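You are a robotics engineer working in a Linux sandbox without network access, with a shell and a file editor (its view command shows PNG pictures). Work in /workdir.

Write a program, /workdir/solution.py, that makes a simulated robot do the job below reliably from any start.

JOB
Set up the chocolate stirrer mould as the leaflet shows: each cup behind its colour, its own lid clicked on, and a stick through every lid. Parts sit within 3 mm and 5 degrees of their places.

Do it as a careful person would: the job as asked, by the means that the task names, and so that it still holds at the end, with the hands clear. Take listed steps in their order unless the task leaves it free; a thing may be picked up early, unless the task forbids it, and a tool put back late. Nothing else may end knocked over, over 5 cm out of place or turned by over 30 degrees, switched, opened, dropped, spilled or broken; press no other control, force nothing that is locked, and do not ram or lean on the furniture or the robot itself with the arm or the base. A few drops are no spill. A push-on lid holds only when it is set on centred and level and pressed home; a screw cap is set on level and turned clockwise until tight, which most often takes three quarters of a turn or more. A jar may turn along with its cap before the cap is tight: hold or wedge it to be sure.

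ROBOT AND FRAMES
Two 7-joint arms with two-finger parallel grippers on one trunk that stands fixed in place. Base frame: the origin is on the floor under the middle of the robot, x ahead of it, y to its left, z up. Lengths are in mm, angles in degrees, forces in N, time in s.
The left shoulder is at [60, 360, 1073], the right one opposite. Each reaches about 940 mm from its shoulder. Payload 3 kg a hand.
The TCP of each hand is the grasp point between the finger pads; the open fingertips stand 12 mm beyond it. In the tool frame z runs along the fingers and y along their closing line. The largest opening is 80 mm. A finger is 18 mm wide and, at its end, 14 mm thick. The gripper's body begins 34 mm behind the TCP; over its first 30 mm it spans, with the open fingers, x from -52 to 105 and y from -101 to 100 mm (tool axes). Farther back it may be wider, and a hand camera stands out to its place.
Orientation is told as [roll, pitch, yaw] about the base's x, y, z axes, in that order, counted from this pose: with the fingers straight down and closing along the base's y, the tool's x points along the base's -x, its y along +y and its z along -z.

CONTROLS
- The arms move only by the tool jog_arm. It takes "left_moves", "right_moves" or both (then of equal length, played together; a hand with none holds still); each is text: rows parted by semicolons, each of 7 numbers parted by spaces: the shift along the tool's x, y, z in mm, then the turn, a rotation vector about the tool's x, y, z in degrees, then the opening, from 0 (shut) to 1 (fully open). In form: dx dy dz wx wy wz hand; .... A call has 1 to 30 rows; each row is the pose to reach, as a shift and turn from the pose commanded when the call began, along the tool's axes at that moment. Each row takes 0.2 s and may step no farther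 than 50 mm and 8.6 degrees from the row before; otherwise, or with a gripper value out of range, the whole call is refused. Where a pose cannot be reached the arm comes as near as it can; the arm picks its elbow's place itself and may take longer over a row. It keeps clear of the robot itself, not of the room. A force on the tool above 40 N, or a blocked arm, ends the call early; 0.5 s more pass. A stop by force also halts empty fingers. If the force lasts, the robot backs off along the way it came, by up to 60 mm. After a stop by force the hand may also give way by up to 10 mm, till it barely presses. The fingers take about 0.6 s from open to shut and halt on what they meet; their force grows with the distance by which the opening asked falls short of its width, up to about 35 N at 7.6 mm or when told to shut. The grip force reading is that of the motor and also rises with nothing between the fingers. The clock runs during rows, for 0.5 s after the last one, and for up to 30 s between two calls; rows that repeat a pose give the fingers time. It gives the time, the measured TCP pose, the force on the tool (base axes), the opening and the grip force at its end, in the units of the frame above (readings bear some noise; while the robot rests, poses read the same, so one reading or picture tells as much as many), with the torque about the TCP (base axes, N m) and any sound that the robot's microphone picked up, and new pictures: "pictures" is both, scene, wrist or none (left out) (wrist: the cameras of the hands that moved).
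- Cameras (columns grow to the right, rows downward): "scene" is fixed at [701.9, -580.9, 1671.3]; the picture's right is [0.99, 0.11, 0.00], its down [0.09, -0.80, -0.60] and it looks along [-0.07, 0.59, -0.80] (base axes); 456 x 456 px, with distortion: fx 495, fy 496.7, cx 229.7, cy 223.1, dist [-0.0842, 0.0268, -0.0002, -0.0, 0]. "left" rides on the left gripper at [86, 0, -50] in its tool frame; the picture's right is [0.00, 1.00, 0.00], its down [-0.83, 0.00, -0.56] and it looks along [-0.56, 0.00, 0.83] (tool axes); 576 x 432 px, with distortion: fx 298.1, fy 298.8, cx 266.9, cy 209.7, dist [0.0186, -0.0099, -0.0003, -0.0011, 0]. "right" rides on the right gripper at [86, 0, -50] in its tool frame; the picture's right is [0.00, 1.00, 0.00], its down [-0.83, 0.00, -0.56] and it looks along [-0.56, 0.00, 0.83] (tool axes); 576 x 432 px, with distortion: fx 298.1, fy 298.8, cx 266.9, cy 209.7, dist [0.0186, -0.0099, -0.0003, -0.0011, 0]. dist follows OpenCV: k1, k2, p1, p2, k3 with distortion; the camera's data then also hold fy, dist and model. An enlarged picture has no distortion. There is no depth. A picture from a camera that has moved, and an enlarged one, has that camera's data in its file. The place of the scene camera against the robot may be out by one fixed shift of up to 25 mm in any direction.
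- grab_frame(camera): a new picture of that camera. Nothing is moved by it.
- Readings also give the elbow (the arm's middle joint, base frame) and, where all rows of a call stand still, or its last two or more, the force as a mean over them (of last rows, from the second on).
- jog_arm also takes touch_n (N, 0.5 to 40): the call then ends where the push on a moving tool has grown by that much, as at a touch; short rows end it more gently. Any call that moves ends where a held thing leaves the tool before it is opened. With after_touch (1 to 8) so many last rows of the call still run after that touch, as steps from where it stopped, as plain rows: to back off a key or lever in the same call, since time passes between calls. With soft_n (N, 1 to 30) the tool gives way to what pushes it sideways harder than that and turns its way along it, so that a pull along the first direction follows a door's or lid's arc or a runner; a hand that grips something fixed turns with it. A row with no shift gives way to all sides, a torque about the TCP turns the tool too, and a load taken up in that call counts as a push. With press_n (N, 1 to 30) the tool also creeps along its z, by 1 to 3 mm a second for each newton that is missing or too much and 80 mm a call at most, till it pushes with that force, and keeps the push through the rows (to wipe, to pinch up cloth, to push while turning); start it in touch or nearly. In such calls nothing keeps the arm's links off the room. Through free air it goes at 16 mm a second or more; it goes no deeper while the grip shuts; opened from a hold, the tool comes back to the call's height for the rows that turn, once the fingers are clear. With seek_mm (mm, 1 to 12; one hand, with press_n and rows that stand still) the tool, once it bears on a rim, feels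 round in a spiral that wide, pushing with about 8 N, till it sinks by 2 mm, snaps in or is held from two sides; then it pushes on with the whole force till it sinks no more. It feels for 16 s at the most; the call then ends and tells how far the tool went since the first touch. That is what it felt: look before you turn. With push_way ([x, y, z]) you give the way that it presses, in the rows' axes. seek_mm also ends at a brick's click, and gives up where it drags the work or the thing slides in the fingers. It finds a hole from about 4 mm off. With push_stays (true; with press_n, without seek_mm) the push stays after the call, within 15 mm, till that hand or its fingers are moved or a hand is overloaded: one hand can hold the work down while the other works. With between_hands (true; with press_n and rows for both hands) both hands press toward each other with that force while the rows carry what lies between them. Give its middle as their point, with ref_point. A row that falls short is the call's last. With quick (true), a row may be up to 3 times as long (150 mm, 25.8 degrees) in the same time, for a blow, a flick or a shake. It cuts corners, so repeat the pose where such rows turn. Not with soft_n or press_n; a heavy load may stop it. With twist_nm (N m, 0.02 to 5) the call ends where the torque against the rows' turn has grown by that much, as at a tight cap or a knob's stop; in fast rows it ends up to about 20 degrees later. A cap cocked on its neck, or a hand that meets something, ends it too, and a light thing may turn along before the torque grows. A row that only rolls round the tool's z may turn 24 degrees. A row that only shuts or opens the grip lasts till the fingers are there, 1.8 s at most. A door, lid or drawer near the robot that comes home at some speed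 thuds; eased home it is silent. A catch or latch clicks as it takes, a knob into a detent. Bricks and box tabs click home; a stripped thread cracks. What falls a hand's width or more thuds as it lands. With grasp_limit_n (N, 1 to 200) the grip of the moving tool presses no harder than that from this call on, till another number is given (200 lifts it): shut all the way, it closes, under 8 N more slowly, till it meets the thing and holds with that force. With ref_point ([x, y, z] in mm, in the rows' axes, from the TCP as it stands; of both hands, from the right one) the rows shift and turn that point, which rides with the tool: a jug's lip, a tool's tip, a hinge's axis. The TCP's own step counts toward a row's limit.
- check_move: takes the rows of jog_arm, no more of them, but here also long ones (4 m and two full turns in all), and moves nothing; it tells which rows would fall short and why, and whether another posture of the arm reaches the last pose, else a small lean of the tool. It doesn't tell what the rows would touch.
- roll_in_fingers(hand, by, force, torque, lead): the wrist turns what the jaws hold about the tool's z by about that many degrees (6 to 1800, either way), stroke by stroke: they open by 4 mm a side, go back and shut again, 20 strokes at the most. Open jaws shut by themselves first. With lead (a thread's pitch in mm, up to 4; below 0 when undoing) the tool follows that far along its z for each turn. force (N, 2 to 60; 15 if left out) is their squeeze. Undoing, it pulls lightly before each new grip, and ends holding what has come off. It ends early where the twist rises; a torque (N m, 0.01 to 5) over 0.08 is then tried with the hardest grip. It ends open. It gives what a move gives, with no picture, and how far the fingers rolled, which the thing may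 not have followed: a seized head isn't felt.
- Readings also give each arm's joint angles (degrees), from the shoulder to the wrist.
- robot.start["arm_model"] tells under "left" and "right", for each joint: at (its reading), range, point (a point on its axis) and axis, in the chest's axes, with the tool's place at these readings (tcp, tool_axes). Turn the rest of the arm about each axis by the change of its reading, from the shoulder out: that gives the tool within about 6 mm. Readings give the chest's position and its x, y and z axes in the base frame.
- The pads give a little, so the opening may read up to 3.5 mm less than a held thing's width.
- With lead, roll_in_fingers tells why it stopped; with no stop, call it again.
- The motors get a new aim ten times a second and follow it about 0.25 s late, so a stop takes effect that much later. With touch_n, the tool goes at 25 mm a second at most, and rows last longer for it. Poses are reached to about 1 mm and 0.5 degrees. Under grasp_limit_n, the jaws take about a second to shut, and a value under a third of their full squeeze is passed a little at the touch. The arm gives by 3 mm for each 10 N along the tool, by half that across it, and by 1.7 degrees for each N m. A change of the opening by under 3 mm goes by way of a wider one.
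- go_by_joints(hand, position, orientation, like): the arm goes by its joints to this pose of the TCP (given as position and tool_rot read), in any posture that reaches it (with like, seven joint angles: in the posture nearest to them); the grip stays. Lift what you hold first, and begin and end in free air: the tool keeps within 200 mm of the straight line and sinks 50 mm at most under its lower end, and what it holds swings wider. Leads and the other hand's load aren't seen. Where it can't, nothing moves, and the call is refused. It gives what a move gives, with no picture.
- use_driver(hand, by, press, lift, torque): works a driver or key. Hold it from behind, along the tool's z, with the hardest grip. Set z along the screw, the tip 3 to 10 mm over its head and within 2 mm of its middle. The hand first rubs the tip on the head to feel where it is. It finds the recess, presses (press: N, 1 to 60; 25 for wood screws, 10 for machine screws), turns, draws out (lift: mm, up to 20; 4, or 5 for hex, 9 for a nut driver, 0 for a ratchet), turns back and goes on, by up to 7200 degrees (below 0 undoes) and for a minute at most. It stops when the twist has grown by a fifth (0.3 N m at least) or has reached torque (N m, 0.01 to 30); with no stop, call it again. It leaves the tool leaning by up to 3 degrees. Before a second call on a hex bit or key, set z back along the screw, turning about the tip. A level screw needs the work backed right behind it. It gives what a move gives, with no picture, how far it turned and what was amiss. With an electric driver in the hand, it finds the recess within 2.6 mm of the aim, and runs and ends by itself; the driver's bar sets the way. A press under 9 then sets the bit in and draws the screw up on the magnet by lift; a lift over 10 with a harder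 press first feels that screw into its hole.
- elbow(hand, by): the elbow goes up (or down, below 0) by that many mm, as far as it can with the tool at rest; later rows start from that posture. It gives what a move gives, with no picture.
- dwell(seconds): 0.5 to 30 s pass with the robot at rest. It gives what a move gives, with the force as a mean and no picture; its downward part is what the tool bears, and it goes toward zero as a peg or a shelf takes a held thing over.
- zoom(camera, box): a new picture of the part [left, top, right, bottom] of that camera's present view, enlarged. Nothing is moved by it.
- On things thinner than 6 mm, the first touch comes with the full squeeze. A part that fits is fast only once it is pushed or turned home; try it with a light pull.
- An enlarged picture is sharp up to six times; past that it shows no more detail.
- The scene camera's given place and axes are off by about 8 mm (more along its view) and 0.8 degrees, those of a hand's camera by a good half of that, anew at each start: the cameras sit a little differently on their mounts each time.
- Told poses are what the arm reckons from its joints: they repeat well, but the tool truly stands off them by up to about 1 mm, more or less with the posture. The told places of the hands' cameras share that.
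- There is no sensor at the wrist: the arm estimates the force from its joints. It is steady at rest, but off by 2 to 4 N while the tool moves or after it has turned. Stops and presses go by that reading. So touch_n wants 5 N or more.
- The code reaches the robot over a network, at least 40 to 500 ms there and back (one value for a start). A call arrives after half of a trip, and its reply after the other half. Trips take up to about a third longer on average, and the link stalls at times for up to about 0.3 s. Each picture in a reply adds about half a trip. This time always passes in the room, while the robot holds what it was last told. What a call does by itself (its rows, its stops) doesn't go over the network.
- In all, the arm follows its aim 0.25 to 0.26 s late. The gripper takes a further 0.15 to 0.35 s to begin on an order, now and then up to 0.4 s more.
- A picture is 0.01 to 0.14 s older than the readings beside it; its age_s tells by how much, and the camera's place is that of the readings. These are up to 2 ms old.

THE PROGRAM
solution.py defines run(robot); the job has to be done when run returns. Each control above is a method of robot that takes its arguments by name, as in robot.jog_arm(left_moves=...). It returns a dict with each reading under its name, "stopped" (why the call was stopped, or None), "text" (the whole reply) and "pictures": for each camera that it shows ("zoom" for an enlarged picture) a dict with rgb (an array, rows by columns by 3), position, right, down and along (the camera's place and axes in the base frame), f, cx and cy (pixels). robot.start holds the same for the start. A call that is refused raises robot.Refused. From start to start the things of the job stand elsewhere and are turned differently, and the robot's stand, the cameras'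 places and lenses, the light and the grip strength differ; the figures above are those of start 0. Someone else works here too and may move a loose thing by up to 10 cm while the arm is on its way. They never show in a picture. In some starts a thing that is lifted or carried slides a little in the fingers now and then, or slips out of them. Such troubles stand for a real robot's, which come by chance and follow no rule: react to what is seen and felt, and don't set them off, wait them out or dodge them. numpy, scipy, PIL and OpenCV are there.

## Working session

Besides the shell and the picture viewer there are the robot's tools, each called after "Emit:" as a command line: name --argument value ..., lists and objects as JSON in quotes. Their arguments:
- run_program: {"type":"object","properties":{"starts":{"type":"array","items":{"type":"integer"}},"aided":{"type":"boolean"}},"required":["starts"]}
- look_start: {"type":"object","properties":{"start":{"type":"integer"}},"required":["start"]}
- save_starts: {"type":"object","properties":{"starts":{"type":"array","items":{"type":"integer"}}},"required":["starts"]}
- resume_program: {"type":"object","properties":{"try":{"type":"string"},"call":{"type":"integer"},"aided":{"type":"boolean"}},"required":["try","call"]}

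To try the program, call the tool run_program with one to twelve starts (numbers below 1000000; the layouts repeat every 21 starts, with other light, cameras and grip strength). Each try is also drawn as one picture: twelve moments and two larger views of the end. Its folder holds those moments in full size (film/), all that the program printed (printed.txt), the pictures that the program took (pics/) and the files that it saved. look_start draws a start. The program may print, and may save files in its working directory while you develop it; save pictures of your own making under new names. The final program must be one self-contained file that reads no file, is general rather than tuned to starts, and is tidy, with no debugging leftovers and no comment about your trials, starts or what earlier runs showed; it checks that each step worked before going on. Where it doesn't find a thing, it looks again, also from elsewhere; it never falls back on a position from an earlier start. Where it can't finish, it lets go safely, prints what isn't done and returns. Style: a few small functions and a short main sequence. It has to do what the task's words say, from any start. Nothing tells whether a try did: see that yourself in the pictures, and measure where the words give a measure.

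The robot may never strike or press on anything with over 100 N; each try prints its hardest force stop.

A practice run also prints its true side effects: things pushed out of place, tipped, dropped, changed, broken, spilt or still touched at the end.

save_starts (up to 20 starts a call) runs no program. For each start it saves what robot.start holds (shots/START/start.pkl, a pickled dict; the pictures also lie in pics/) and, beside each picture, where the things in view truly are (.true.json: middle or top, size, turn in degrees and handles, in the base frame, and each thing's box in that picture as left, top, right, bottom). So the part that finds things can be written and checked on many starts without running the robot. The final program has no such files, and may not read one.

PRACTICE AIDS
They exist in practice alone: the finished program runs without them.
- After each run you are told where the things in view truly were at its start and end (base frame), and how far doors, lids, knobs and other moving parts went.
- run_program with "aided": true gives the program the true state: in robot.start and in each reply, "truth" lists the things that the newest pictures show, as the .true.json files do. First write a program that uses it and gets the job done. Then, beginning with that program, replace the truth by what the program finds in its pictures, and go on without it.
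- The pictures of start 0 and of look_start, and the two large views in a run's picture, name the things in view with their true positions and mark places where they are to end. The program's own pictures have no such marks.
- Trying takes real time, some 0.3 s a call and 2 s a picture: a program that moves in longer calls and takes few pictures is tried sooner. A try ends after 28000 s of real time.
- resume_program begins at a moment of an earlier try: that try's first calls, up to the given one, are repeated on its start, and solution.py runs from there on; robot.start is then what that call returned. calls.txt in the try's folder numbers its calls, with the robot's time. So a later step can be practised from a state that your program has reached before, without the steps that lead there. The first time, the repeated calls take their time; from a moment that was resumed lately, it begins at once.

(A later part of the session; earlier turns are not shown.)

```bash
cd /workdir; cat src/c_arm.py src/e_job.py
```

```text
# ---------------------------------------------------------------- the arm

POINTING_DOWN = np.diag([-1.0, 1.0, -1.0, 1.0])
ELBOW_OUT = -35
FULL_OPENING = 80.0
CLEAR_HEIGHT = 1050


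def hand_pose(point, heading, tilt, roll=0.0):
    """The tool with its camera toward the heading and its fingers leaning that way by tilt."""
    return shift(*point) @ turn(z=heading) @ turn(x=roll) @ turn(z=180) @ turn(y=tilt) @ POINTING_DOWN


HOME = hand_pose((620, -90, 1190), 25, 34)


def backed_off(tool, height):
    """From here the camera sees, past the fingers, where they were."""
    return shift(*(45 * unit(np.cross(tool[:3, 1], UP)) + height * UP)) @ tool


def heading_of(tool):
    """The tool's heading, counted the way round that the wrist can turn."""
    return (bearing(tool[:3, 1]) + 340) % 360 - 250


def between(start, end, share):
    spin = heading_of(end) - heading_of(start)
    tilted = start @ turn(*rotvec(inv(spun(start, spin)) @ end) * share)
    return shift(*share * (spot(end) - spot(start))) @ spun(tilted, spin * share)


def separation(first, second):
    return length(spot(first) - spot(second)) + length(rotvec(inv(first) @ second))


class Arm:
    def __init__(self, robot, side):
        self.robot, self.side = robot, side
        self.model = {key: np.array(value) for key, value in robot.start["arm_model"][side].items()}
        self.chest = shift(*robot.start["chest position"])
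        self.chest[:3, :3] = np.transpose(robot.start["chest axes"])
        self.shoulder = apply(self.chest, self.model["point"][0])
        self.heard = ""
        self.note(robot.start)
        self.asked_opening = FULL_OPENING
        self.correction, self.calibrated = np.eye(4), False
        self.lens = View(robot.start["pictures"][side], self.correction)
        self.mount = inv(self.pose) @ self.lens.camera

    def note(self, reply):
        self.pose = shift(*reply[self.side + "_position"])
        self.pose[:3, :3] = Rotation.from_euler("xyz", reply[self.side + "_tool_rot"], degrees=True).as_matrix()
        self.pose = self.pose @ POINTING_DOWN
        self.opening = reply[self.side + "_opening"]
        self.force = np.array(reply[self.side + "_ft_force"])
        self.joints = np.array(reply[self.side + "_joint angles"])
        self.still = False
        self.heard += str(reply.get("heard") or "")
        return reply

    def jog(self, changes, **options):
        rows = [np.r_[spot(change), rotvec(change), self.asked_opening / FULL_OPENING] for change in changes]
        text = "; ".join(" ".join(f"{value:.3f}" for value in row) for row in rows)
        return self.note(self.robot.jog_arm(**{self.side + "_moves": text}, **options))

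    def move(self, *poses, pace=30, **options):
        """Go through the poses in straight lines. Tells whether a touch, if asked for, ended the move early."""
        path = []
        for start, end in zip((self.pose,) + poses, poses):
            tenth = inv(start) @ between(start, end, 0.1)
            rows = int(10 * max(length(spot(tenth)) / pace, length(rotvec(tenth)) / 6)) + 1
            path += [between(start, end, (row + 1) / rows) for row in range(rows)]
        while path:
            reply = self.jog([inv(self.pose) @ pose for pose in path[:30]], **options)
            if reply["stopped"] and "touch_n" not in options:
                raise Trouble(reply["stopped"])
            if reply["stopped"]:
                return True
            misses = np.array([separation(self.pose, pose) for pose in path[:30]])
            if misses.min() > 20:
                raise Trouble("the arm fell short of a pose")
            path = path[np.flatnonzero(misses < misses.min() + 3)[-1] + 1:]
        return False

    def settle(self, pose, carried, tolerance):
        """Go to the pose and trim it till what is carried, given in the tool's frame, is that near its place."""
        for _ in range(6):
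            self.move(pose, pace=10)
            self.rest()
            error = inv(pose @ carried) @ self.pose @ carried
            if length(spot(error)) < tolerance and length(rotvec(error)) < 2 * tolerance:
                break

    def lower(self, pose, force=10):
        """Feel the way down to the pose. Gives how far above it the tool was stopped."""
        height = np.inf
        while self.move(pose, pace=3, touch_n=force) and self.pose[2, 3] < height - 1.5:
            height = self.pose[2, 3]
            self.move(shift(z=2) @ self.pose)
        return self.pose[2, 3] - pose[2, 3]

    def grip(self, opening, **options):
        self.asked_opening = min(opening, FULL_OPENING)
        return self.jog([np.eye(4)] * 3, **options)

    def rest(self):
        """Wait till the arm has come to rest."""
        if not self.still:
            self.note(self.robot.dwell(seconds=0.5))
        self.still = True

    def wrist(self, pose):
        """About where the forearm ends when the tool is at this pose."""
        behind, axis = apply(pose, (0, 0, -207)), pose[:3, 2]
        inward = self.shoulder - behind
        return behind + 88 * unit(inward - (inward @ axis) * axis)

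    def twist(self, pose):
        return heading_of(pose) - bearing(spot(pose) - self.shoulder)

    def strain(self, pose):
        """How awkward the pose is for the arm; endless when it is out of reach."""
        stretch, twist = length(self.wrist(pose) - self.shoulder), self.twist(pose)
        return np.inf if stretch > 714 or twist > 50 else (twist / 30) ** 2 + max(stretch - 680, 0) ** 2 / 100

    def links(self, joints):
        """The tool's pose at these joint angles, and how far the elbow leans to the left."""
        chain, points = self.chest, []
        for point, axis, angle in zip(self.model["point"], self.model["axis"], joints - self.model["at"]):
            points.append(apply(chain, point))
            chain = chain @ shift(*point) @ turn(*axis * angle) @ shift(*-point)
        tool = shift(*self.model["tcp"])
        tool[:3, :3] = self.model["tool_axes"].T
        outward, elbow = unit(points[4] - points[0]), points[3] - points[0]
        left = unit(np.cross(UP, outward))
        return chain @ tool, np.degrees(np.arctan2(elbow @ left, elbow @ np.cross(outward, left)))

    def posture(self, pose):
        """Joint angles for the pose with the elbow leaning out, which keeps the wrist off its stops."""
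        def misses(joints, wanted):
            tool, elbow = self.links(joints)
            return np.r_[spot(tool) - spot(pose), 5 * rotvec(inv(tool) @ pose), elbow - wanted]

        guess = (bearing(spot(pose) - self.shoulder) - 50, 48, 60, 100, -55, 38, min(-145 - self.twist(pose), 100))
        low, high = (self.model["range"] + (8, -8)).T
        low[1] = 0
        guess = np.clip(guess, low, high)
        for elbow in (ELBOW_OUT, ELBOW_OUT - 22):
            solution = least_squares(misses, guess, bounds=(low, high), max_nfev=20, ftol=0.01, args=(elbow,))
            if length(solution.fun) < 2:
                return solution.x
        return None

    def swing_to(self, pose):
        """Go to the pose by the joints, ending with the elbow out."""
        joints = self.posture(pose)
        if joints is None:
            raise Trouble("a pose is out of the arm's reach")
        angles = Rotation.from_matrix((pose @ POINTING_DOWN)[:3, :3]).as_euler("xyz", degrees=True)
        return self.note(self.robot.go_by_joints(hand=self.side, position=spot(pose).tolist(),
                                                 orientation=angles.tolist(), like=joints.tolist()))

    def ease_elbow(self):
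        """Bring the elbow back if it has wandered."""
        raised = shift(z=60) @ self.pose
        if abs(self.links(self.joints)[1] - ELBOW_OUT) > 9 and self.posture(raised) is not None:
            self.move(raised)
            self.swing_to(raised)

    def raised(self):
        """The tool lifted well over the kit, and drawn in so as to stay within reach."""
        rise = max(CLEAR_HEIGHT - self.pose[2, 3], 0)
        return shift(*rise * (UP + 0.3 * unit(self.shoulder - spot(self.pose)))) @ self.pose

    def unknot(self):
        """A wrist folded backward or an elbow stretched straight would soon be at its stop: go home by the joints."""
        if self.joints[5] < 0 or self.joints[3] < 30:
            self.move(self.raised())
            self.swing_to(HOME)

    def picture(self, points=None):
        """A view of all that the camera sees, or enlarged on these points."""
        low, high = np.zeros(2), self.lens.size
        if points is not None:
            self.lens.camera = self.pose @ self.mount @ self.correction
            pixels = np.clip(self.lens.project(np.array(points)), 0, self.lens.size)
            size = self.lens.size * np.clip((np.ptp(pixels, axis=0) / self.lens.size).max(), 1 / 6, 1)
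            low = np.clip((pixels.min(axis=0) + pixels.max(axis=0) - size) / 2, 0, self.lens.size - size)
            high = low + size
        reply = self.robot.zoom(camera=self.side, box=[int(round(edge)) for edge in (*low, *high)])
        return View(reply["pictures"]["zoom"], self.correction, [(fingers(self.opening), self.pose)])

    def look(self, points=None):
        self.rest()
        return self.picture(points)

    def calibrate(self):
        """Find how the camera truly sits on the hand from where it sees the finger pads."""
        self.correction = np.eye(4)
        self.correction, _ = camera_error([self.look()], self.pose, self.opening, rough=True)
        views = [self.picture(around(apply(self.pose, (0, side * (self.opening / 2 + 5), 2)), 11)) for side in (-1, 1)]
        change, support = camera_error(views, self.pose, self.opening)
        self.correction = self.correction @ change
        self.calibrated = support > 0.8


def around(points, margin):
    """The corners of a cube round each point."""
    corners = np.array(list(itertools.product((-margin, margin), repeat=3)))
    return (np.reshape(points, (-1, 1, 3)) + corners).reshape(-1, 3)


# ---------------------------------------------------------------- handling the parts

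class Handling(NamedTuple):
    pinch: tuple    # the point of the part where the fingertips' lowest edge goes
    width: float    # what the fingers close on
    depth: float    # how far it sinks into its place from the first contact
    spins: tuple    # turns about its axis that make no difference
    rolls: tuple    # sideways leans of the hand with which it can be fetched out of a corner
    leans: tuple    # at which it may be set down on the table, the best first
    drop: float     # how far over the table it may be let go


class Grip(NamedTuple):
    """A way to take a fallen part."""
    height: float       # the point of its axis that the fingers close on
    width: float
    bite: float         # how far past that the fingertips go
    headings: tuple     # of the hand, from where the part's foot points
    tilts: tuple

    def tool(self, pose, heading, tilt):
        """The fingers go round the part or, when the bite is less than none, pinch a rim of it endways."""
        tool = hand_pose(apply(pose, self.height * UP), bearing(-pose[:3, 2]) + heading, tilt)
        if self.bite < 0:
            return tool @ shift(z=self.bite - 12)
        return shift(z=12.4 * np.cos(np.radians(45 - abs(tilt))) - self.bite) @ tool @ PAD_MIDDLE


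class Option(NamedTuple):
    """A pose in which the hand could hold a part."""
    cost: float
    tool: np.ndarray = None
    width: float = 0.0
    regrip: bool = False

    @property
    def opening(self):
        return round(self.width + SPARE_OPENING)


ANY_SPIN = tuple(range(0, 360, 3))
HANDLING = {PLATE: Handling((0, -6.3, 1.5), 18, 18, (0, 180), (0,), (0,), 8),
            CUP: Handling((0, -3, 32), 40.4, 30, ANY_SPIN, (0, 8, -8), (0, 12, 24, 81, 100, 115, 127, 180), 1),
            LID: Handling((0, -2, 7.7), 38.5, 6, ANY_SPIN, (0, 8, -8), (0, 35, 70, 180), 35),
            STICK: Handling((0, -4, 76), 14, 43, ANY_SPIN, (0,), (87, 70, 55), 20)}
GRIPS = {CUP: (Grip(16, 33.8, 7, (0, 180), (-20, -10, 0, 15, 30, 45)),
               Grip(34, 9, -18.2, (90, 270), (0, 15, -15, 30, 45))),
         LID: (Grip(9.6, 38.6, 2.5, (0, 180), (-25,)), Grip(9.6, 38.6, 2.5, (0, 180), (0, 20, 40))),
         STICK: (Grip(83, 14, 5.5, (0, 180), (-24, -18, 0, 15, 30, 45)),
                 *(Grip(z, 6, 1.8 + z / 22, (0, 180), (-20, -10, 0, 10, 20, 30, 40, 50)) for z in (42, 58, 26)))}
TILTS = sorted(range(8, 45, 3), key=lambda tilt: abs(tilt - 20))
FINGERTIP, PAD_MIDDLE = shift(8.5, 0, -12), shift(z=-3.2)
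SPARE_OPENING = 10
GRIP_FORCE = 12
REGRIP_COST = 20
SLIDES = [shift(z=z) @ turn(y=angle) for z in (0, 4) for angle in (0, 3, -3, 7, -7, 12, -12)]


def grasp(part, tilt, roll):
    """The tool's pose in the frame of the part it holds."""
    return hand_pose(HANDLING[part.shape].pinch - abs(roll) / 10 * UP, 90, tilt, roll) @ FINGERTIP


def easiest(kit, options, obstacles, sequel=lambda option: 0):
    """The option that costs least once the arm's strain, the want of room and what follows are counted in."""
    best = Option(np.inf)
    options = [option._replace(cost=option.cost + kit.arm.strain(option.tool)) for option in options]
    for option in sorted(options, key=lambda option: option.cost):
        if option.cost >= best.cost:
            break
        gaps = kit.gaps(option.tool, option.opening, obstacles)
        cost = option.cost + (np.maximum(8 - gaps[1:], 0) ** 2).sum()
        if gaps.min() > 0.5 and cost < best.cost and kit.arm.posture(option.tool) is not None:
            best = min(best, option._replace(cost=cost + sequel(option)), key=lambda option: option.cost)
    return best


def spins(part, pose, hold, cost=0.0, regrip=False):
    """The options to have the part at this pose with this hold."""
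    handling = HANDLING[part.shape]
    return [Option(cost, pose @ turn(z=spin) @ hold, handling.width, regrip) for spin in handling.spins]


def upright_holds(kit, part):
    """The options to take the part, with what each will cost where it goes."""
    there = {tilt: easiest(kit, spins(part, part.place, grasp(part, tilt, 0)), kit.others(part, part.base)).cost
             for tilt in TILTS}
    detour = min(there.values()) + REGRIP_COST
    for roll, tilt in itertools.product(HANDLING[part.shape].rolls, TILTS):
        regrip = roll != 0 or there[tilt] > detour
        cost = (detour if regrip else there[tilt]) + ((tilt - 20) / 8) ** 2
        yield from spins(part, part.pose, grasp(part, tilt, roll), cost, regrip)


def fallen_holds(part, pose):
    """The options to take the part when it lies at this pose; the more the fingers point to its foot, the better."""
    if part.shape is PLATE:
        yield from spins(part, pose, grasp(part, 20, 0) @ turn(z=180), regrip=True)
    for rank, grip in enumerate(GRIPS.get(part.shape, ())):
        headings = range(0, 360, 10) if lean(pose) > 170 else grip.headings
        for heading, tilt in itertools.product(headings, grip.tilts):
            tool = grip.tool(pose, heading, tilt)
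            hold = inv(pose) @ tool
            usable = part.shape is STICK and rank == 0 and lean(hold) > 108 and hold[2, 0] > 0.15
            if grip.bite > 0 or abs(lean(pose) - 85) < 10:
                yield Option(50 * rank - 100 * usable - lean(hold) / 2, tool, grip.width, not usable)


def hindrance(kit, part, pose):
    """How much worse than at best a part that is laid on its side at this pose can be taken again."""
    options = list(fallen_holds(part, pose)) if part.shape is not LID and 45 < lean(pose) < 135 else []
    if not options:
        return 0
    return min(easiest(kit, options, kit.others(part)).cost - min(option.cost for option in options), 60)


def feel_load(kit):
    """Note if the fingers have shut on nothing."""
    kit.arm.rest()
    if kit.held and kit.arm.opening < 3:
        kit.held.pose, kit.held = None, None


def check_grip(kit):
    """See how the part sits between the fingers now."""
    part, arm = kit.held, kit.arm
    view = kit.look(part.shape, arm.pose @ kit.in_hand).past(kit.others(part, kit.table))
    pose, support = fit([view], part.shape, part.pose, (1, 1, 0.3, 0.3, 0.3, 1), windows=(1, 0.6, 0.4))
    needed = support + (0.02 if part.shape is STICK else 0.15)
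    for slide in itertools.takewhile(lambda _: needed < 0.98, SLIDES):
        guess = arm.pose @ slide @ kit.in_hand
        trial = fit([view], part.shape, guess, (3, 1, 3, 3, 5, 3), arm.pose, (2.5, 1.5, 0.8, 0.4))
        if trial[1] > needed:
            (pose, support), needed = trial, trial[1] + 0.02
    if support < 0.6 or arm.opening < 3:
        kit.regrip = True
        raise Trouble(f"the {part.name} has slipped in the fingers")
    part.pose, kit.in_hand = pose, inv(arm.pose) @ pose


def pick(kit, part):
    arm, fallen, askew = kit.arm, has_fallen(part.pose), part.askew
    option = easiest(kit, fallen_holds(part, part.pose) if fallen else upright_holds(kit, part), kit.others(part))
    if option.tool is None:
        kit.forget(part)
        raise Trouble(f"there is no room to take hold of the {part.name}")
    hold = inv(part.pose) @ option.tool
    top = apply(part.pose, part.shape.skin())[:, 2].max() - fingers(0).foot(option.tool)[2]
    arm.ease_elbow()
    arm.asked_opening = option.opening
    kit.travel(backed_off(part.pose @ hold, top + 45))
    kit.locate(part)
    if part.askew and not askew:
        return pick(kit, part)
    kit.travel(shift(z=top + 9) @ part.pose @ hold)
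    kit.locate(part, level=part is not kit.plate)
    if part is kit.plate and askew:
        arm.lower(part.pose @ shift(z=14) @ hold)
    if arm.lower(part.pose @ hold) > 3:
        raise Trouble(f"the fingers met something on the way to the {part.name}")
    arm.settle(part.pose @ hold, np.eye(4), 0.7)
    arm.grip(0, grasp_limit_n=GRIP_FORCE)
    if abs(arm.opening + 1 - option.width) > 3.5:
        arm.grip(option.opening)
        raise Trouble(f"the fingers missed the {part.name}")
    kit.held, kit.in_hand = part, inv(arm.pose) @ part.pose
    kit.regrip, part.askew = option.regrip, False
    arm.move(shift(z=30 if part.shape is STICK else 10) @ arm.pose, pace=10)
    if not fallen:
        check_grip(kit)


def put(kit):
    """Carry the held part to its place, lower it in and let go."""
    part, arm = kit.held, kit.arm
    depth, press = HANDLING[part.shape].depth, 2 if part.shape is LID else 0
    option = easiest(kit, spins(part, part.place, inv(kit.in_hand)), kit.others(part, part.base))
    if option.tool is None:
        kit.regrip = True
        raise Trouble(f"there is no room to put the {part.name} on the {part.base.name}")
    spin = inv(part.place) @ option.tool @ kit.in_hand

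    def tool(height):
        return shift(z=height) @ part.place @ spin @ inv(kit.in_hand)

    kit.travel(backed_off(tool(depth), 50 if part.shape is PLATE else 20))
    kit.locate(part.base)
    check_grip(kit)
    kit.travel(tool(depth + 9))
    for _ in range(4):
        check_grip(kit)
        arm.settle(tool(depth + 2), kit.in_hand, 0.6)
        if arm.lower(tool(-press)) - press < 3.5:
            let_go(kit, part.place)
            return kit.locate(part)
        arm.move(tool(depth + 5), pace=10)
    raise Trouble(f"the {part.name} does not go onto the {part.base.name}")


def let_go(kit, pose):
    """Leave the held part, which is at this pose."""
    part, arm = kit.held, kit.arm
    arm.grip(max(arm.opening, HANDLING[part.shape].width - 1) + 8)
    kit.held, part.pose = None, pose
    arm.move(shift(z=25) @ arm.pose, pace=10)
    kit.travel(backed_off(arm.pose, 15))


def set_down(kit):
    """Leave the held part on a free spot, at the best lean that the hand has room for."""
    part, arm, hold = kit.held, kit.arm, inv(kit.in_hand)
    spots, handling = kit.free_spots(part), HANDLING[part.shape]
    for angle in handling.leans:
        rest = part.shape.resting(turn(*angle * unit(np.cross(UP, hold[:3, 2]))))
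        drop = max(1 - kit.gaps(rest @ hold, handling.width, [(TABLE, np.eye(4))])[0], 0)
        options = [Option(cost, place @ turn(z=spin) @ shift(z=drop) @ rest @ hold, handling.width)
                   for cost, place in spots for spin in handling.spins if spin % 15 == 0 and drop < handling.drop]
        tool = easiest(kit, options, kit.others(part),
                       lambda option: 4 * hindrance(kit, part, option.tool @ kit.in_hand)).tool
        if tool is not None:
            kit.travel(shift(z=12) @ tool)
            arm.lower(shift(z=1) @ tool)
            let_go(kit, arm.pose @ kit.in_hand)
            part.pose = None
            return
    raise Trouble(f"there is no room to set the {part.name} down")


def press_home(kit, lid):
    """Press on the middle of the lid with the shut fingers, harder each time, till it has clicked."""
    arm = kit.arm
    options = [option for tilt in TILTS
               for option in spins(lid, lid.place, hand_pose(LID.top, 90, tilt) @ FINGERTIP, ((tilt - 20) / 8) ** 2)]
    tool = easiest(kit, options, kit.others(lid, lid.base)).tool
    if tool is None:
        raise Trouble(f"there is no room to press the {lid.name}")
    arm.grip(0)
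    kit.travel(shift(z=10) @ tool)
    for force in (12, 22, 32):
        arm.settle(shift(z=4) @ tool, np.eye(4), 0.7)
        arm.move(shift(z=-0.4 * force) @ tool, pace=1.5, touch_n=force)
        if has_clicked(arm.heard):
            break
    arm.move(shift(z=25) @ tool, pace=10)
    kit.travel(backed_off(arm.pose, 15))
    kit.locate(lid)
    if not has_clicked(arm.heard):
        raise Trouble(f"the {lid.name} has not clicked")


def install(kit, part):
    """Bring the part to its place from wherever it is."""
    for _ in range(5):
        if kit.held is None and not part.is_home(part.pose):
            pick(kit, part)
        if kit.held and kit.regrip:
            set_down(kit)
            kit.survey()
        elif kit.held:
            kit.arm.heard = ""
            put(kit)
    if kit.held is None and part.shape is LID and part.is_home(part.pose):
        press_home(kit, part)
    if kit.held or not part.is_home(part.pose):
        raise Trouble(f"the {part.name} does not sit in its place")
    part.seated, part.askew, kit.arm.heard = True, False, ""


def has_clicked(heard):
    return heard.rfind("snap") > heard.rfind("pop")


# ---------------------------------------------------------------- the job

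ATTEMPTS, SEARCHES = 6, 2


def persevere(kit, step, *arguments):
    """Take the step; where it fails, look over the whole table and take it again."""
    losses = 0
    for attempt in range(ATTEMPTS):
        try:
            if attempt or not kit.surveyed:
                feel_load(kit)
                kit.survey(first=attempt // 2)
            return step(kit, *arguments)
        except (Trouble, kit.arm.robot.Refused) as trouble:
            losses += isinstance(trouble, Lost)
            if losses == SEARCHES:
                raise
            print(f"Setback: {trouble}")
    raise Trouble("a step failed again and again")


def get_ready(left, right):
    """Park the left hand and turn the right one round."""
    left.move(moved_to(left.pose, spot(left.pose) * (1, 1, 0) + (-40, 20, 1230)), moved_to(left.pose, (400, 450, 1230)))
    right.move(hand_pose((560, -280, 1200), -120, 0))
    right.swing_to(HOME)


def inspect(kit):
    """The parts that a look at the whole mould does not show in their places. Sticks that lean count as loose."""
    kit.travel(kit.stand.pose @ hand_pose((-25, -120, 230), 78, 34))
    kit.locate(kit.plate)
    poses = {part: kit.match(part, part.place) for part in kit.lids + kit.sticks}
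    amiss = [part for part, pose in poses.items() if pose is None or not part.is_home(pose)]
    for part in amiss:
        if part.shape is STICK and poses[part] is not None:
            part.seated, part.loose = False, poses[part]
    return amiss


def assemble(kit):
    """Install the parts in their order and put right what has shifted. Gives the parts that are still amiss."""
    for _ in range(3):
        for part in kit.parts:
            if not part.seated:
                persevere(kit, install, part)
        amiss = persevere(kit, inspect)
        if all(part.seated for part in amiss):
            break
    return amiss


def withdraw(kit):
    """Lay down whatever is still held and take the hand away."""
    feel_load(kit)
    if kit.held:
        set_down(kit)
    kit.travel(HOME)


def run(robot):
    kit = Kit(Arm(robot, "right"))
    try:
        get_ready(Arm(robot, "left"), kit.arm)
        persevere(kit, Kit.read_labels)
        amiss = assemble(kit)
    except (Trouble, robot.Refused) as trouble:
        print(f"Giving up: {trouble}")
        amiss = [part for part in kit.parts if not part.seated] or [kit.plate]
    print("Not in place: " + ", ".join(part.name for part in amiss) if amiss else "The mould is set up.")
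    try:
        withdraw(kit)
    except (Trouble, robot.Refused) as trouble:
        print(f"The hand could not be taken clear: {trouble}")
```

```bash
cd /workdir; cat src/a_geom.py src/b_vis.py
```

```text
"""Set up the chocolate stirrer mould: plate, cups, lids, then sticks.

The right hand does all of it, leaning forward with its camera on the far side, so that
the camera looks down on both the part in the fingers and the place where it goes.
Lengths are in mm, angles in degrees; a pose is a 4x4 matrix in the base frame.
"""
import copy
import functools
import itertools
from dataclasses import dataclass
from typing import NamedTuple

import cv2
import numpy as np
from scipy.optimize import least_squares
from scipy.spatial.transform import Rotation


class Trouble(Exception):
    """A step did not work out."""


class Lost(Trouble):
    """A thing was not to be seen from any viewpoint."""


# ---------------------------------------------------------------- poses

UP = np.array([0.0, 0.0, 1.0])


def shift(x=0.0, y=0.0, z=0.0):
    pose = np.eye(4)
    pose[:3, 3] = x, y, z
    return pose


def turn(x=0.0, y=0.0, z=0.0):
    """The turn by this rotation vector."""
    pose = np.eye(4)
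    pose[:3, :3] = cv2.Rodrigues(np.radians([x, y, z]))[0]
    return pose


def rotvec(pose):
    return Rotation.from_matrix(pose[:3, :3]).as_rotvec(degrees=True)


def inv(pose):
    return np.linalg.inv(pose)


def apply(pose, points):
    return np.asarray(points, float) @ pose[:3, :3].T + pose[:3, 3]


def spot(pose):
    return pose[:3, 3].copy()


def moved_to(pose, point):
    return shift(*(point - spot(pose))) @ pose


def turned(pose, rotation, point):
    """The pose turned by the rotation vector about this point."""
    return shift(*point) @ turn(*rotation) @ shift(*-point) @ pose


def spun(pose, angle):
    """The pose turned on the spot about the upright."""
    return turned(pose, angle * UP, spot(pose))


def bearing(vector):
    return np.degrees(np.arctan2(vector[1], vector[0]))


def length(vectors):
    return np.linalg.norm(vectors, axis=-1)


def unit(vectors):
    return vectors / np.maximum(length(vectors), 1e-9)[..., None]


def lean(pose):
    """How far the pose's z axis is from upright."""
    return np.degrees(np.arccos(np.clip(pose[2, 2], -1, 1)))


def has_fallen(pose):
    return lean(pose) > 45


# ---------------------------------------------------------------- shapes

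def circle(radius):
    angles = np.linspace(0, 2 * np.pi, int(24 + 2.4 * radius), endpoint=False)
    return radius * np.c_[np.cos(angles), np.sin(angles), 0 * angles]


class Prism(NamedTuple):
    """An upright cylinder (radius r) or box (half sides a, b)."""
    z0: float
    z1: float
    r: float = 0.0
    a: float = 0.0
    b: float = 0.0
    x: float = 0.0
    y: float = 0.0

    def distance(self, points):
        dx, dy = abs(points[..., 0] - self.x) - self.a, abs(points[..., 1] - self.y) - self.b
        dz = np.maximum(self.z0 - points[..., 2], points[..., 2] - self.z1)
        return corner_distance(corner_distance(dx, dy) - self.r, dz)

    def perimeter(self):
        """Points round the footprint and their outward normals."""
        if self.r:
            return circle(self.r) + (self.x, self.y, 0), unit(circle(self.r))
        rows = [(s * self.a, t, 0, s, 0, 0) for s in (-1, 1)
                for t in np.linspace(2 - self.b, self.b - 2, int(8 + self.b / 2))]
        rows += [(t, s * self.b, 0, 0, s, 0) for s in (-1, 1)
                 for t in np.linspace(2 - self.a, self.a - 2, int(8 + self.a / 2))]
        return np.array(rows)[:, :3] + (self.x, self.y, 0), np.array(rows)[:, 3:]

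    def skin(self):
        """Points all over the surface."""
        half = np.array([self.a + self.r, self.b + self.r, (self.z1 - self.z0) / 2])
        ticks = [np.linspace(-h, h, int(2 * h / np.clip(half.max() / 4, 4, 10)) + 2) for h in half]
        points = np.array(list(itertools.product(*ticks)))
        points = points[(abs(points) == half).any(axis=1)]
        if self.r:
            points[:, :2] /= np.maximum(length(points[:, :2]) / self.r, 1)[:, None]
        return points + (self.x, self.y, self.z0 + half[2])


def corner_distance(u, v):
    return np.hypot(np.maximum(u, 0), np.maximum(v, 0)) + np.minimum(np.maximum(u, v), 0)


class Shape(NamedTuple):
    solids: tuple = ()
    bores: tuple = ()
    plain: tuple = ()       # solids that only take up room
    profile: tuple = ()     # (radius, height) round a turned part, for its outline when it is tipped
    lines: tuple = ()       # if any, they are looked for instead of the outline

    @property
    def round(self):
        return self.solids[0].r > 0

    @property
    def top(self):
        return self.bounds()[1][2] * UP

    @property
    def step(self):
        """The turn that moves its outermost points by 2 mm."""
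        return np.degrees(2 / length(self.skin() - self.top / 2).max())

    def middle(self, pose):
        return apply(pose, self.top / 2)

    @functools.cache
    def skin(self):
        return np.vstack([prism.skin() for prism in self.solids + self.plain])

    @functools.cache
    def bounds(self):
        return self.skin().min(axis=0), self.skin().max(axis=0)

    def foot(self, pose):
        """The lowest point of the shape at this pose."""
        points = apply(pose, self.skin())
        return points[points[:, 2] < points[:, 2].min() + 0.3].mean(axis=0)

    def resting(self, pose):
        """The pose moved so that the shape touches the level of the origin, with its middle over that."""
        return shift(*-self.middle(pose)[:2], -self.foot(pose)[2]) @ pose

    def distance(self, points, most):
        """How far the points are from the shape, up to that much."""
        near = ((points > self.bounds()[0] - most) & (points < self.bounds()[1] + most)).all(axis=-1)
        distances = np.full(near.shape, float(most))
        if near.any():
            solid = np.min([prism.distance(points[near]) for prism in self.solids + self.plain], axis=0)
            bores = [bore._replace(z0=bore.z0 - 99 * (bore.z0 <= 0), z1=bore.z1 + 99) for bore in self.bores]
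            distances[near] = np.max([solid] + [-bore.distance(points[near]) for bore in bores], axis=0)
        return np.minimum(distances, most)

    def hides(self, points, eye, margin):
        """Which points the shape covers as seen from the eye."""
        steps = np.r_[np.geomspace(0.003, 0.1, 14), np.linspace(0.12, 0.9, 45)]
        rays = points[:, None] + (eye - points)[:, None] * steps[:, None]
        return self.distance(rays, 1).min(axis=1) < margin

    def edges(self, pose, eye):
        """Points and tangents, in the shape's frame, of the outline and of the bores' mouths as seen from the eye."""
        if self.lines:
            starts, ends = np.array(self.lines).transpose(1, 0, 2)
            points = np.linspace(0.88 * starts + 0.12 * ends, 0.15 * starts + 0.85 * ends, 20, axis=1)
            return points.reshape(-1, 3), np.repeat(unit(ends - starts), 20, axis=0)
        eye, tipped = apply(inv(pose), eye), self.profile and lean(pose) > 20
        points, tangents = map(np.vstack, self.turned_edges(eye) if tipped else self.prism_edges(eye))
        shown = ~self.hides(points, eye, -0.5 if tipped else -0.05)
        return points[shown], tangents[shown]

    def prism_edges(self, eye):
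        points, tangents = [], []
        for prism in self.solids + self.bores:
            bore = prism in self.bores
            foot, normals = prism.perimeter()
            facing = ((eye - foot) * normals).sum(axis=1) * (-1 if bore else 1)
            for z, cap in ((prism.z0, eye[2] < prism.z0), (prism.z1, eye[2] > prism.z1)):
                keep = (((facing > 0) != cap) | (bore and cap)) & (not (bore and 0 < z < prism.z1))
                points.append(foot[keep] + z * UP)
                tangents.append(np.cross(UP, normals[keep]))
            if prism.r and not bore:
                heights = np.arange(prism.z0 + 1, prism.z1, 1.5 / max(length(unit(eye)[:2]), 0.1))
                for i in np.flatnonzero(facing * np.roll(facing, 1) < 0):
                    points.append(foot[i if abs(facing[i]) < abs(facing[i - 1]) else i - 1] + np.outer(heights, UP))
                    tangents.append(np.tile(UP, (len(heights), 1)))
        return points, tangents

    def turned_edges(self, eye):
        outward = unit(circle(12))
        rings = np.array([radius * outward + z * UP for radius, z in self.profile])
        along, across = np.diff(rings, axis=0), np.cross(UP, outward)
        facing = (np.cross(across, along) * (eye - rings[1:])).sum(axis=2) > 0
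        sharp = (np.cross(unit(along[1:]), unit(along[:-1])) * across).sum(axis=2) > 0.8
        ring, i = np.nonzero((facing[1:] != facing[:-1]) | (sharp & facing[1:]))
        points, tangents = [rings[ring + 1, i]], [across[i]]
        for ring, i in zip(*np.nonzero(facing != np.roll(facing, 1, axis=1))):
            steps = np.arange(0.7, length(along[ring, i]), 1.5)
            points.append(rings[ring, i] + np.outer(steps, unit(along[ring, i])))
            tangents.append(np.tile(unit(along[ring, i]), (len(steps), 1)))
        return points, tangents


def looks_round(shape, pose):
    return shape.round and abs(pose[2, 2]) > 0.99


SEATS = (72.0, 24.0, -24.0, -72.0)
PINS = (-108.0, 108.0)
PLATE = Shape((Prism(0.3, 9.6, a=117.9, b=25.9),),
              tuple(Prism(0, 9.6, 17.7, x=x) for x in SEATS) + tuple(Prism(0, 9.6, 4.5, x=x) for x in PINS))
STAND = Shape(tuple(Prism(8, 39.5, a=9.8, b=25.8, x=x) for x in PINS), (),
              tuple(Prism(40, 57, 4, x=x) for x in PINS)
              + (Prism(-8, 7.9, a=118, b=30), Prism(0, 22, a=97, b=1.5, y=-27.5)))
CUP = Shape((Prism(29.6, 38.5, 20.4),), (Prism(4, 39, 15.1),), (Prism(8.5, 30, 16.9), Prism(0, 8.5, 14.3)),
            ((0, 0), (14.3, 0), (16.9, 8.5), (16.9, 29.6), (20.4, 29.6), (20.4, 38.5), (15.1, 38.5), (15.1, 38)))
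LID = Shape((Prism(5.8, 13.5, 19.4),), (Prism(0.1, 14, 5.1),), (Prism(0, 6, 13.6),),
            ((3.3, 0.5), (3.3, 0), (13.3, 0), (14.2, 5.8), (19.4, 5.8), (19.4, 13.5), (5.1, 13.5)))
STICK = Shape((Prism(76, 88.8, 6.9), Prism(0, 76, 3)), (), (Prism(88, 90, 5.5),),
              ((0.5, 0), (2.7, 1.6), (2.7, 73.6), (7, 77.1), (7, 88.8), (5.5, 90), (0, 90)))
RESTS = {CUP: (0, 81, 180), LID: (0, 180), STICK: (87,)}    # the leans at which they can lie on the table
ODD_LEANS = {PLATE: (0, 25, 50), CUP: (0, 25, 50, 75, 100, 130),
             LID: (0, 30, 55, 125, 150, 180), STICK: (25, 40, 60, 87)}
BLOCK = Shape((Prism(1.5, 28, a=38, b=35.9),))
BLOCK_HOLES = np.array([shift(x, y, 6) for x in (24, -24) for y in (-22, 22)])
TABLE = Shape(plain=(Prism(-300, 0, a=700, b=700),))
LEAFLET = Shape(plain=(Prism(-60, 3, a=213, b=150, y=150),),
                lines=tuple(((x, y, 0), (x + 140, y, 0)) for x in (-210, -70, 70) for y in (4, 12.5))
                + tuple(((x, 5, 0), (x, 65, 0)) for x in (-210, -200, -100, 50, 200, 210)))
LEAFLET_SLOPE = turn(x=60)

PAD_LINES = {-1: (((8.35, -9.49, 10.19), (8.35, -9.43, -4.66)), ((8.45, -8.05, -5.21), (-8.5, -8.06, -5.19)),
                  ((-8.5, -7.85, -5.27), (-9.07, 0.17, -4.75)), ((4.96, 0.02, 12.91), (7.41, -9.52, 11.28))),
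             1: (((8.75, 9.46, 9.09), (8.94, 9.4, -5.22)), ((8.91, 7.98, -5.41), (-8.03, 8.1, -5.35)),
                 ((-8.11, 8.11, -5.47), (-9.13, 0.22, -4.73)), ((6.6, 0.09, 11.87), (6.37, 8.99, 12.24)))}
PALM = Shape(plain=(Prism(-40, -34, a=17, b=101), Prism(-52, -40, a=21, b=101), Prism(-64, -52, a=25, b=101),
                    Prism(-100, -64, a=31, b=101), Prism(-83, -46, a=11, b=25, x=-41), Prism(-295, -100, 55),
                    Prism(-76, -42, a=19, b=15, x=99), Prism(-100, -60, a=30, b=15, x=60)))


def fingers(opening):
    """The two fingers in the tool's frame, with the outlines of their pads as the hand's camera sees them."""
    steps = ((-5.5, 12, 8.8, 0, 14), (-14, -5.5, 9.5, 8, 19), (-24, -14, 10, 11, 23), (-36, -24, 10.5, 12, 27))
    return Shape(plain=tuple(Prism(z0, z1, a=a, b=(y1 - y0) / 2, y=side * (opening + y0 + y1) / 2)
                             for z0, z1, a, y0, y1 in steps for side in (-1, 1)),
                 lines=tuple(tuple((x, y + side * opening / 2, z) for x, y, z in line)
                             for side, lines in PAD_LINES.items() for line in lines))


# ---------------------------------------------------------------- seeing

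class View:
    """An undistorted picture, the pose of its camera and the (shape, pose) pairs that stand in its way."""

    def __init__(self, picture, correction, covers=()):
        told = shift(*picture["position"])
        told[:3, :3] = np.c_[picture["right"], picture["down"], picture["along"]]
        self.camera = told @ correction
        self.eye = spot(self.camera)
        self.f, self.centre = picture["f"], np.array([picture["cx"], picture["cy"]])
        self.rgb = cv2.GaussianBlur(np.float32(picture["rgb"]), (0, 0), 0.65 + self.f / 2000)
        self.lab = cv2.cvtColor(self.rgb / 255, cv2.COLOR_RGB2Lab) * np.float32([1, 2, 2])
        self.grain = max(np.median(length(np.diff(self.lab[::3], axis=1))), 0.4)
        self.size = np.array(self.rgb.shape[1::-1])
        self.covers = list(covers)

    def past(self, covers):
        """The same view with more things in its way."""
        view = copy.copy(self)
        view.covers = self.covers + covers
        return view

    def project(self, points):
        local = apply(inv(self.camera), points)
        return local[..., :2] / np.maximum(local[..., 2:], 1) * self.f + self.centre

    def scale(self, point):
        """Pixels per mm at this point."""
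        return self.f / max(apply(inv(self.camera), point)[2], 1)

    def frames(self, pixels):
        return ((pixels > 4) & (pixels < self.size - 5)).all(axis=-1)

    def shows(self, points):
        shown = self.frames(self.project(points))
        for shape, pose in self.covers:
            shown &= ~shape.hides(apply(inv(pose), points), apply(inv(pose), self.eye), margin=0.7)
        return shown

    def colours(self, points):
        """The colours at those of the points that are in sight."""
        return sample(self.rgb, self.project(points)[None])[0][self.shows(points)]


def sample(image, pixels):
    return cv2.remap(image, np.float32(pixels), None, cv2.INTER_CUBIC, borderMode=cv2.BORDER_REPLICATE)


def edge_map(view, middle, half, cell):
    """Edge directions, as doubled angles, on a level grid round the middle."""
    ticks = np.arange(-half, half + 1) * cell
    pixels = view.project(middle + np.stack(np.broadcast_arrays(ticks[None], ticks[:, None], 0.0), axis=-1))
    flat = sample(cv2.GaussianBlur(view.lab, (0, 0), max(0.4 * cell * view.scale(middle), 0.1)), pixels)
    gx, gy = cv2.Sobel(flat, -1, 1, 0) / 8, cv2.Sobel(flat, -1, 0, 1) / 8
    xx, yy, xy = (gx * gx).sum(axis=2), (gy * gy).sum(axis=2), (gx * gy).sum(axis=2)
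    field = np.dstack([xx - yy, 2 * xy]) * (view.frames(pixels) / (xx + yy + 4))[..., None]
    return cv2.GaussianBlur(np.float32(field), (0, 0), 0.7)


def search(view, shape, pose, reach, turns=(0,), count=1, cell=0.25, axis=UP):
    """The best (score, pose) matches of the shape's edges, level with the pose and within reach of it."""
    eye = view.eye if reach <= 40 else spot(pose) + (0.1, 0.2, 5000)
    points = apply(pose, shape.edges(pose, eye)[0])
    middle = np.r_[shape.middle(pose)[:2], np.median(points[:, 2])]
    cell = max(cell, min(max(reach / 40, 0.7 / view.scale(middle)), 1.2))
    span, size = int(reach / cell), int((1.3 * length(points - middle).max() + 3) / cell)
    field = edge_map(view, middle, span + size, cell)
    poses, scores = [turned(pose, angle * axis, shape.middle(pose)) for angle in turns], []
    for pose in poses:
        points, tangents = shape.edges(pose, eye)
        rays = apply(pose, [points, points + 0.1 * tangents]) - eye
        first, second = (eye + rays * (middle[2] - eye[2]) / rays[..., 2:] - middle)[..., :2] / cell
        normal = 2 * np.arctan2(*(second - first).T)
        template = np.zeros((2 * size + 1, 2 * size + 1, 2), np.float32)
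        columns, rows = np.clip(np.round(first).astype(int) + size, 0, 2 * size).T
        np.add.at(template, (rows, columns), np.c_[np.cos(normal), -np.sin(normal)] / len(points))
        scores.append(cv2.matchTemplate(field, template, cv2.TM_CCORR))
    best, which, matches = np.max(scores, axis=0), np.argmax(scores, axis=0), []
    for _ in range(count):
        row, column = np.unravel_index(best.argmax(), best.shape)
        offset = shift((column - span) * cell, (row - span) * cell)
        matches.append((best[row, column], offset @ poses[which[row, column]]))
        cv2.circle(best, (int(column), int(row)), int(12 / cell), -1, -1)
    return matches


def nearest_edges(view, shape, pose, window):
    """Model points in sight, the picture's edges within the window of them, and scaled edge normals."""
    points, tangents = shape.edges(pose, view.eye)
    shown = view.shows(apply(pose, points))
    points, tangents = points[shown], tangents[shown]
    if len(points) == 0:
        return points, np.zeros((0, 2)), np.zeros((0, 2))
    pixels = view.project(apply(pose, points))
    normals = unit(view.project(apply(pose, points + 0.1 * tangents)) - pixels)[:, ::-1] * (1, -1)
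    scale = view.scale(apply(pose, points).mean(axis=0))
    width = max(2.0, np.ceil(window * scale))
    steps = np.arange(-width - 1, width + 1.1, 0.5)
    profiles = np.array([sample(view.lab, (pixels + aside * normals[:, ::-1] * (1, -1))[:, None]
                                + normals[:, None] * steps[:, None]) for aside in (-2, 0, 2)])
    slopes = length((profiles[:, :, 2:] - profiles[:, :, :-2]).mean(axis=0))
    before, here, after = slopes[:, :-2], slopes[:, 1:-1], slopes[:, 2:]
    clutter = 1.5 * view.grain + 0.2 * length(profiles[2] - profiles[0])[:, 2:-2]
    merit = ((here >= before) & (here > after) & (here > clutter)) * np.sqrt(here) * np.exp(-(steps[2:-2] / width) ** 2)
    pick = np.arange(len(points)), merit.argmax(axis=1)
    offsets = steps[2:-2] + 0.25 * (after - before) / np.maximum(2 * here - before - after, 1e-6)
    found = (merit[pick] > 0)[:, None]
    return points, pixels + normals * offsets[pick][:, None] * found, normals * found / scale


def fit(views, shape, pose, freedom, frame=None, windows=(1.6, 1.0, 0.6, 0.4)):
    """Move the pose until the shape's edges lie on those in the views.

    Freedom is how far it may plausibly shift along and turn about the frame's axes.
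    Gives the pose and the share of its edges that the views bear out.
    """
    frame = shift(*spot(pose)) if frame is None else frame
    within = inv(frame) @ pose

    def posed(change):
        return frame @ shift(*(change * freedom)[:3]) @ turn(*(change * freedom)[3:]) @ within

    def misses(change):
        return np.concatenate([((view.project(apply(posed(change), points)) - pixels) * normals).sum(axis=1)
                               for view, (points, pixels, normals) in zip(views, pairs)])

    change = np.zeros(6)
    for window in windows:
        pairs = [nearest_edges(view, shape, posed(change), window) for view in views]
        miss, step = misses(change), np.zeros(6)
        if len(miss) < 15:
            return pose, 0.0
        slopes = np.array([misses(change + 0.001 * axis) - miss for axis in np.eye(6)]).T / 0.001
        for _ in range(6):
            weighted = slopes.T / (0.3 ** 2 * (1 + (4 * (miss + slopes @ step) / window) ** 2))
            step = -np.linalg.solve(weighted @ slopes + np.eye(6), weighted @ miss + change)
        change += step
    found = np.concatenate([length(normals) for _, _, normals in pairs])
    return posed(change), np.mean((found > 0) & (abs(misses(change)) < 0.25 + 0.5 * found))


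def fit_askew(views, shape, guess):
    """Like fit, in two views, for a guess whose lean and whose distance from the first camera are uncertain."""
    ray = unit(views[0].eye - shape.middle(guess))
    across, most = (unit(np.cross(ray, guess[:3, 2])), 80) if shape.round else (guess[:3, 0], 20)
    starts = []
    for angle, nearer in itertools.product(range(-most, most + 1, 10), (-15, 0, 15)):
        start = shift(*nearer * ray) @ turned(guess, angle * across, shape.middle(guess))
        score, start = search(views[0], shape, start, 8, (-shape.step, 0, shape.step), cell=0.5, axis=ray)[0]
        starts.append((score + search(views[1], shape, start, 1.5, cell=0.5)[0][0], start))
    fits = [fit(views, shape, start, (5, 5, 5, 8, 8, 8), windows=(2.5, 1.5, 1, 0.6, 0.4))
            for _, start in sorted(starts, key=lambda match: -match[0])[:6]]
    return max(fits, key=lambda result: result[1])


def levelled(view, shape, pose, like):
    """The pose that looks the same in the view but has the height and the lean of the other."""
    points = shape.edges(pose, view.eye)[0]
    middle = points[view.shows(apply(pose, points))].mean(axis=0)
    like = spun(like, rotvec(pose @ inv(like))[2])
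    ray, point = apply(pose, middle) - view.eye, apply(like, middle)
    return shift(*(view.eye + ray * (point[2] - view.eye[2]) / ray[2] - point)) @ like


def camera_error(views, tool, opening, rough=False):
    """The change to the camera's pose that puts the finger pads where the tool is, and how well they match."""
    pads, seen = fingers(opening), tool
    for view in views:
        view.covers.clear()
    if rough:
        _, seen = max((search(views[0], pads, shift(z=z) @ tool, 18)[0] for z in range(-16, 17, 2)),
                      key=lambda match: match[0])
    seen, support = fit(views, pads, seen, (3, 3, 3, 0.1, 0.1, 0.5) if rough else (20, 20, 20, 8, 8, 8))
    return inv(views[0].camera) @ tool @ inv(seen) @ views[0].camera, support


TONES = {"brown": (0.28, 0.13, -0.87), "cream": (0.04, 0.14, 0.05), "orange": (0.53, 0.6, 0.0),
         "green": (-0.53, 0.2, -0.27)}


def colour_gaps(colours, whites):
    """How unlike each of the kit's colours these samples are, given samples of something white."""
    red, green, blue = np.log((np.median(colours, axis=0) + 1) / (np.median(whites, axis=0) + 1))
    tone = np.array([red - green, green - blue, max(red, green, blue)])
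    return {name: length((tone - wanted) * (1, 1, 0.5)) for name, wanted in TONES.items()}
```

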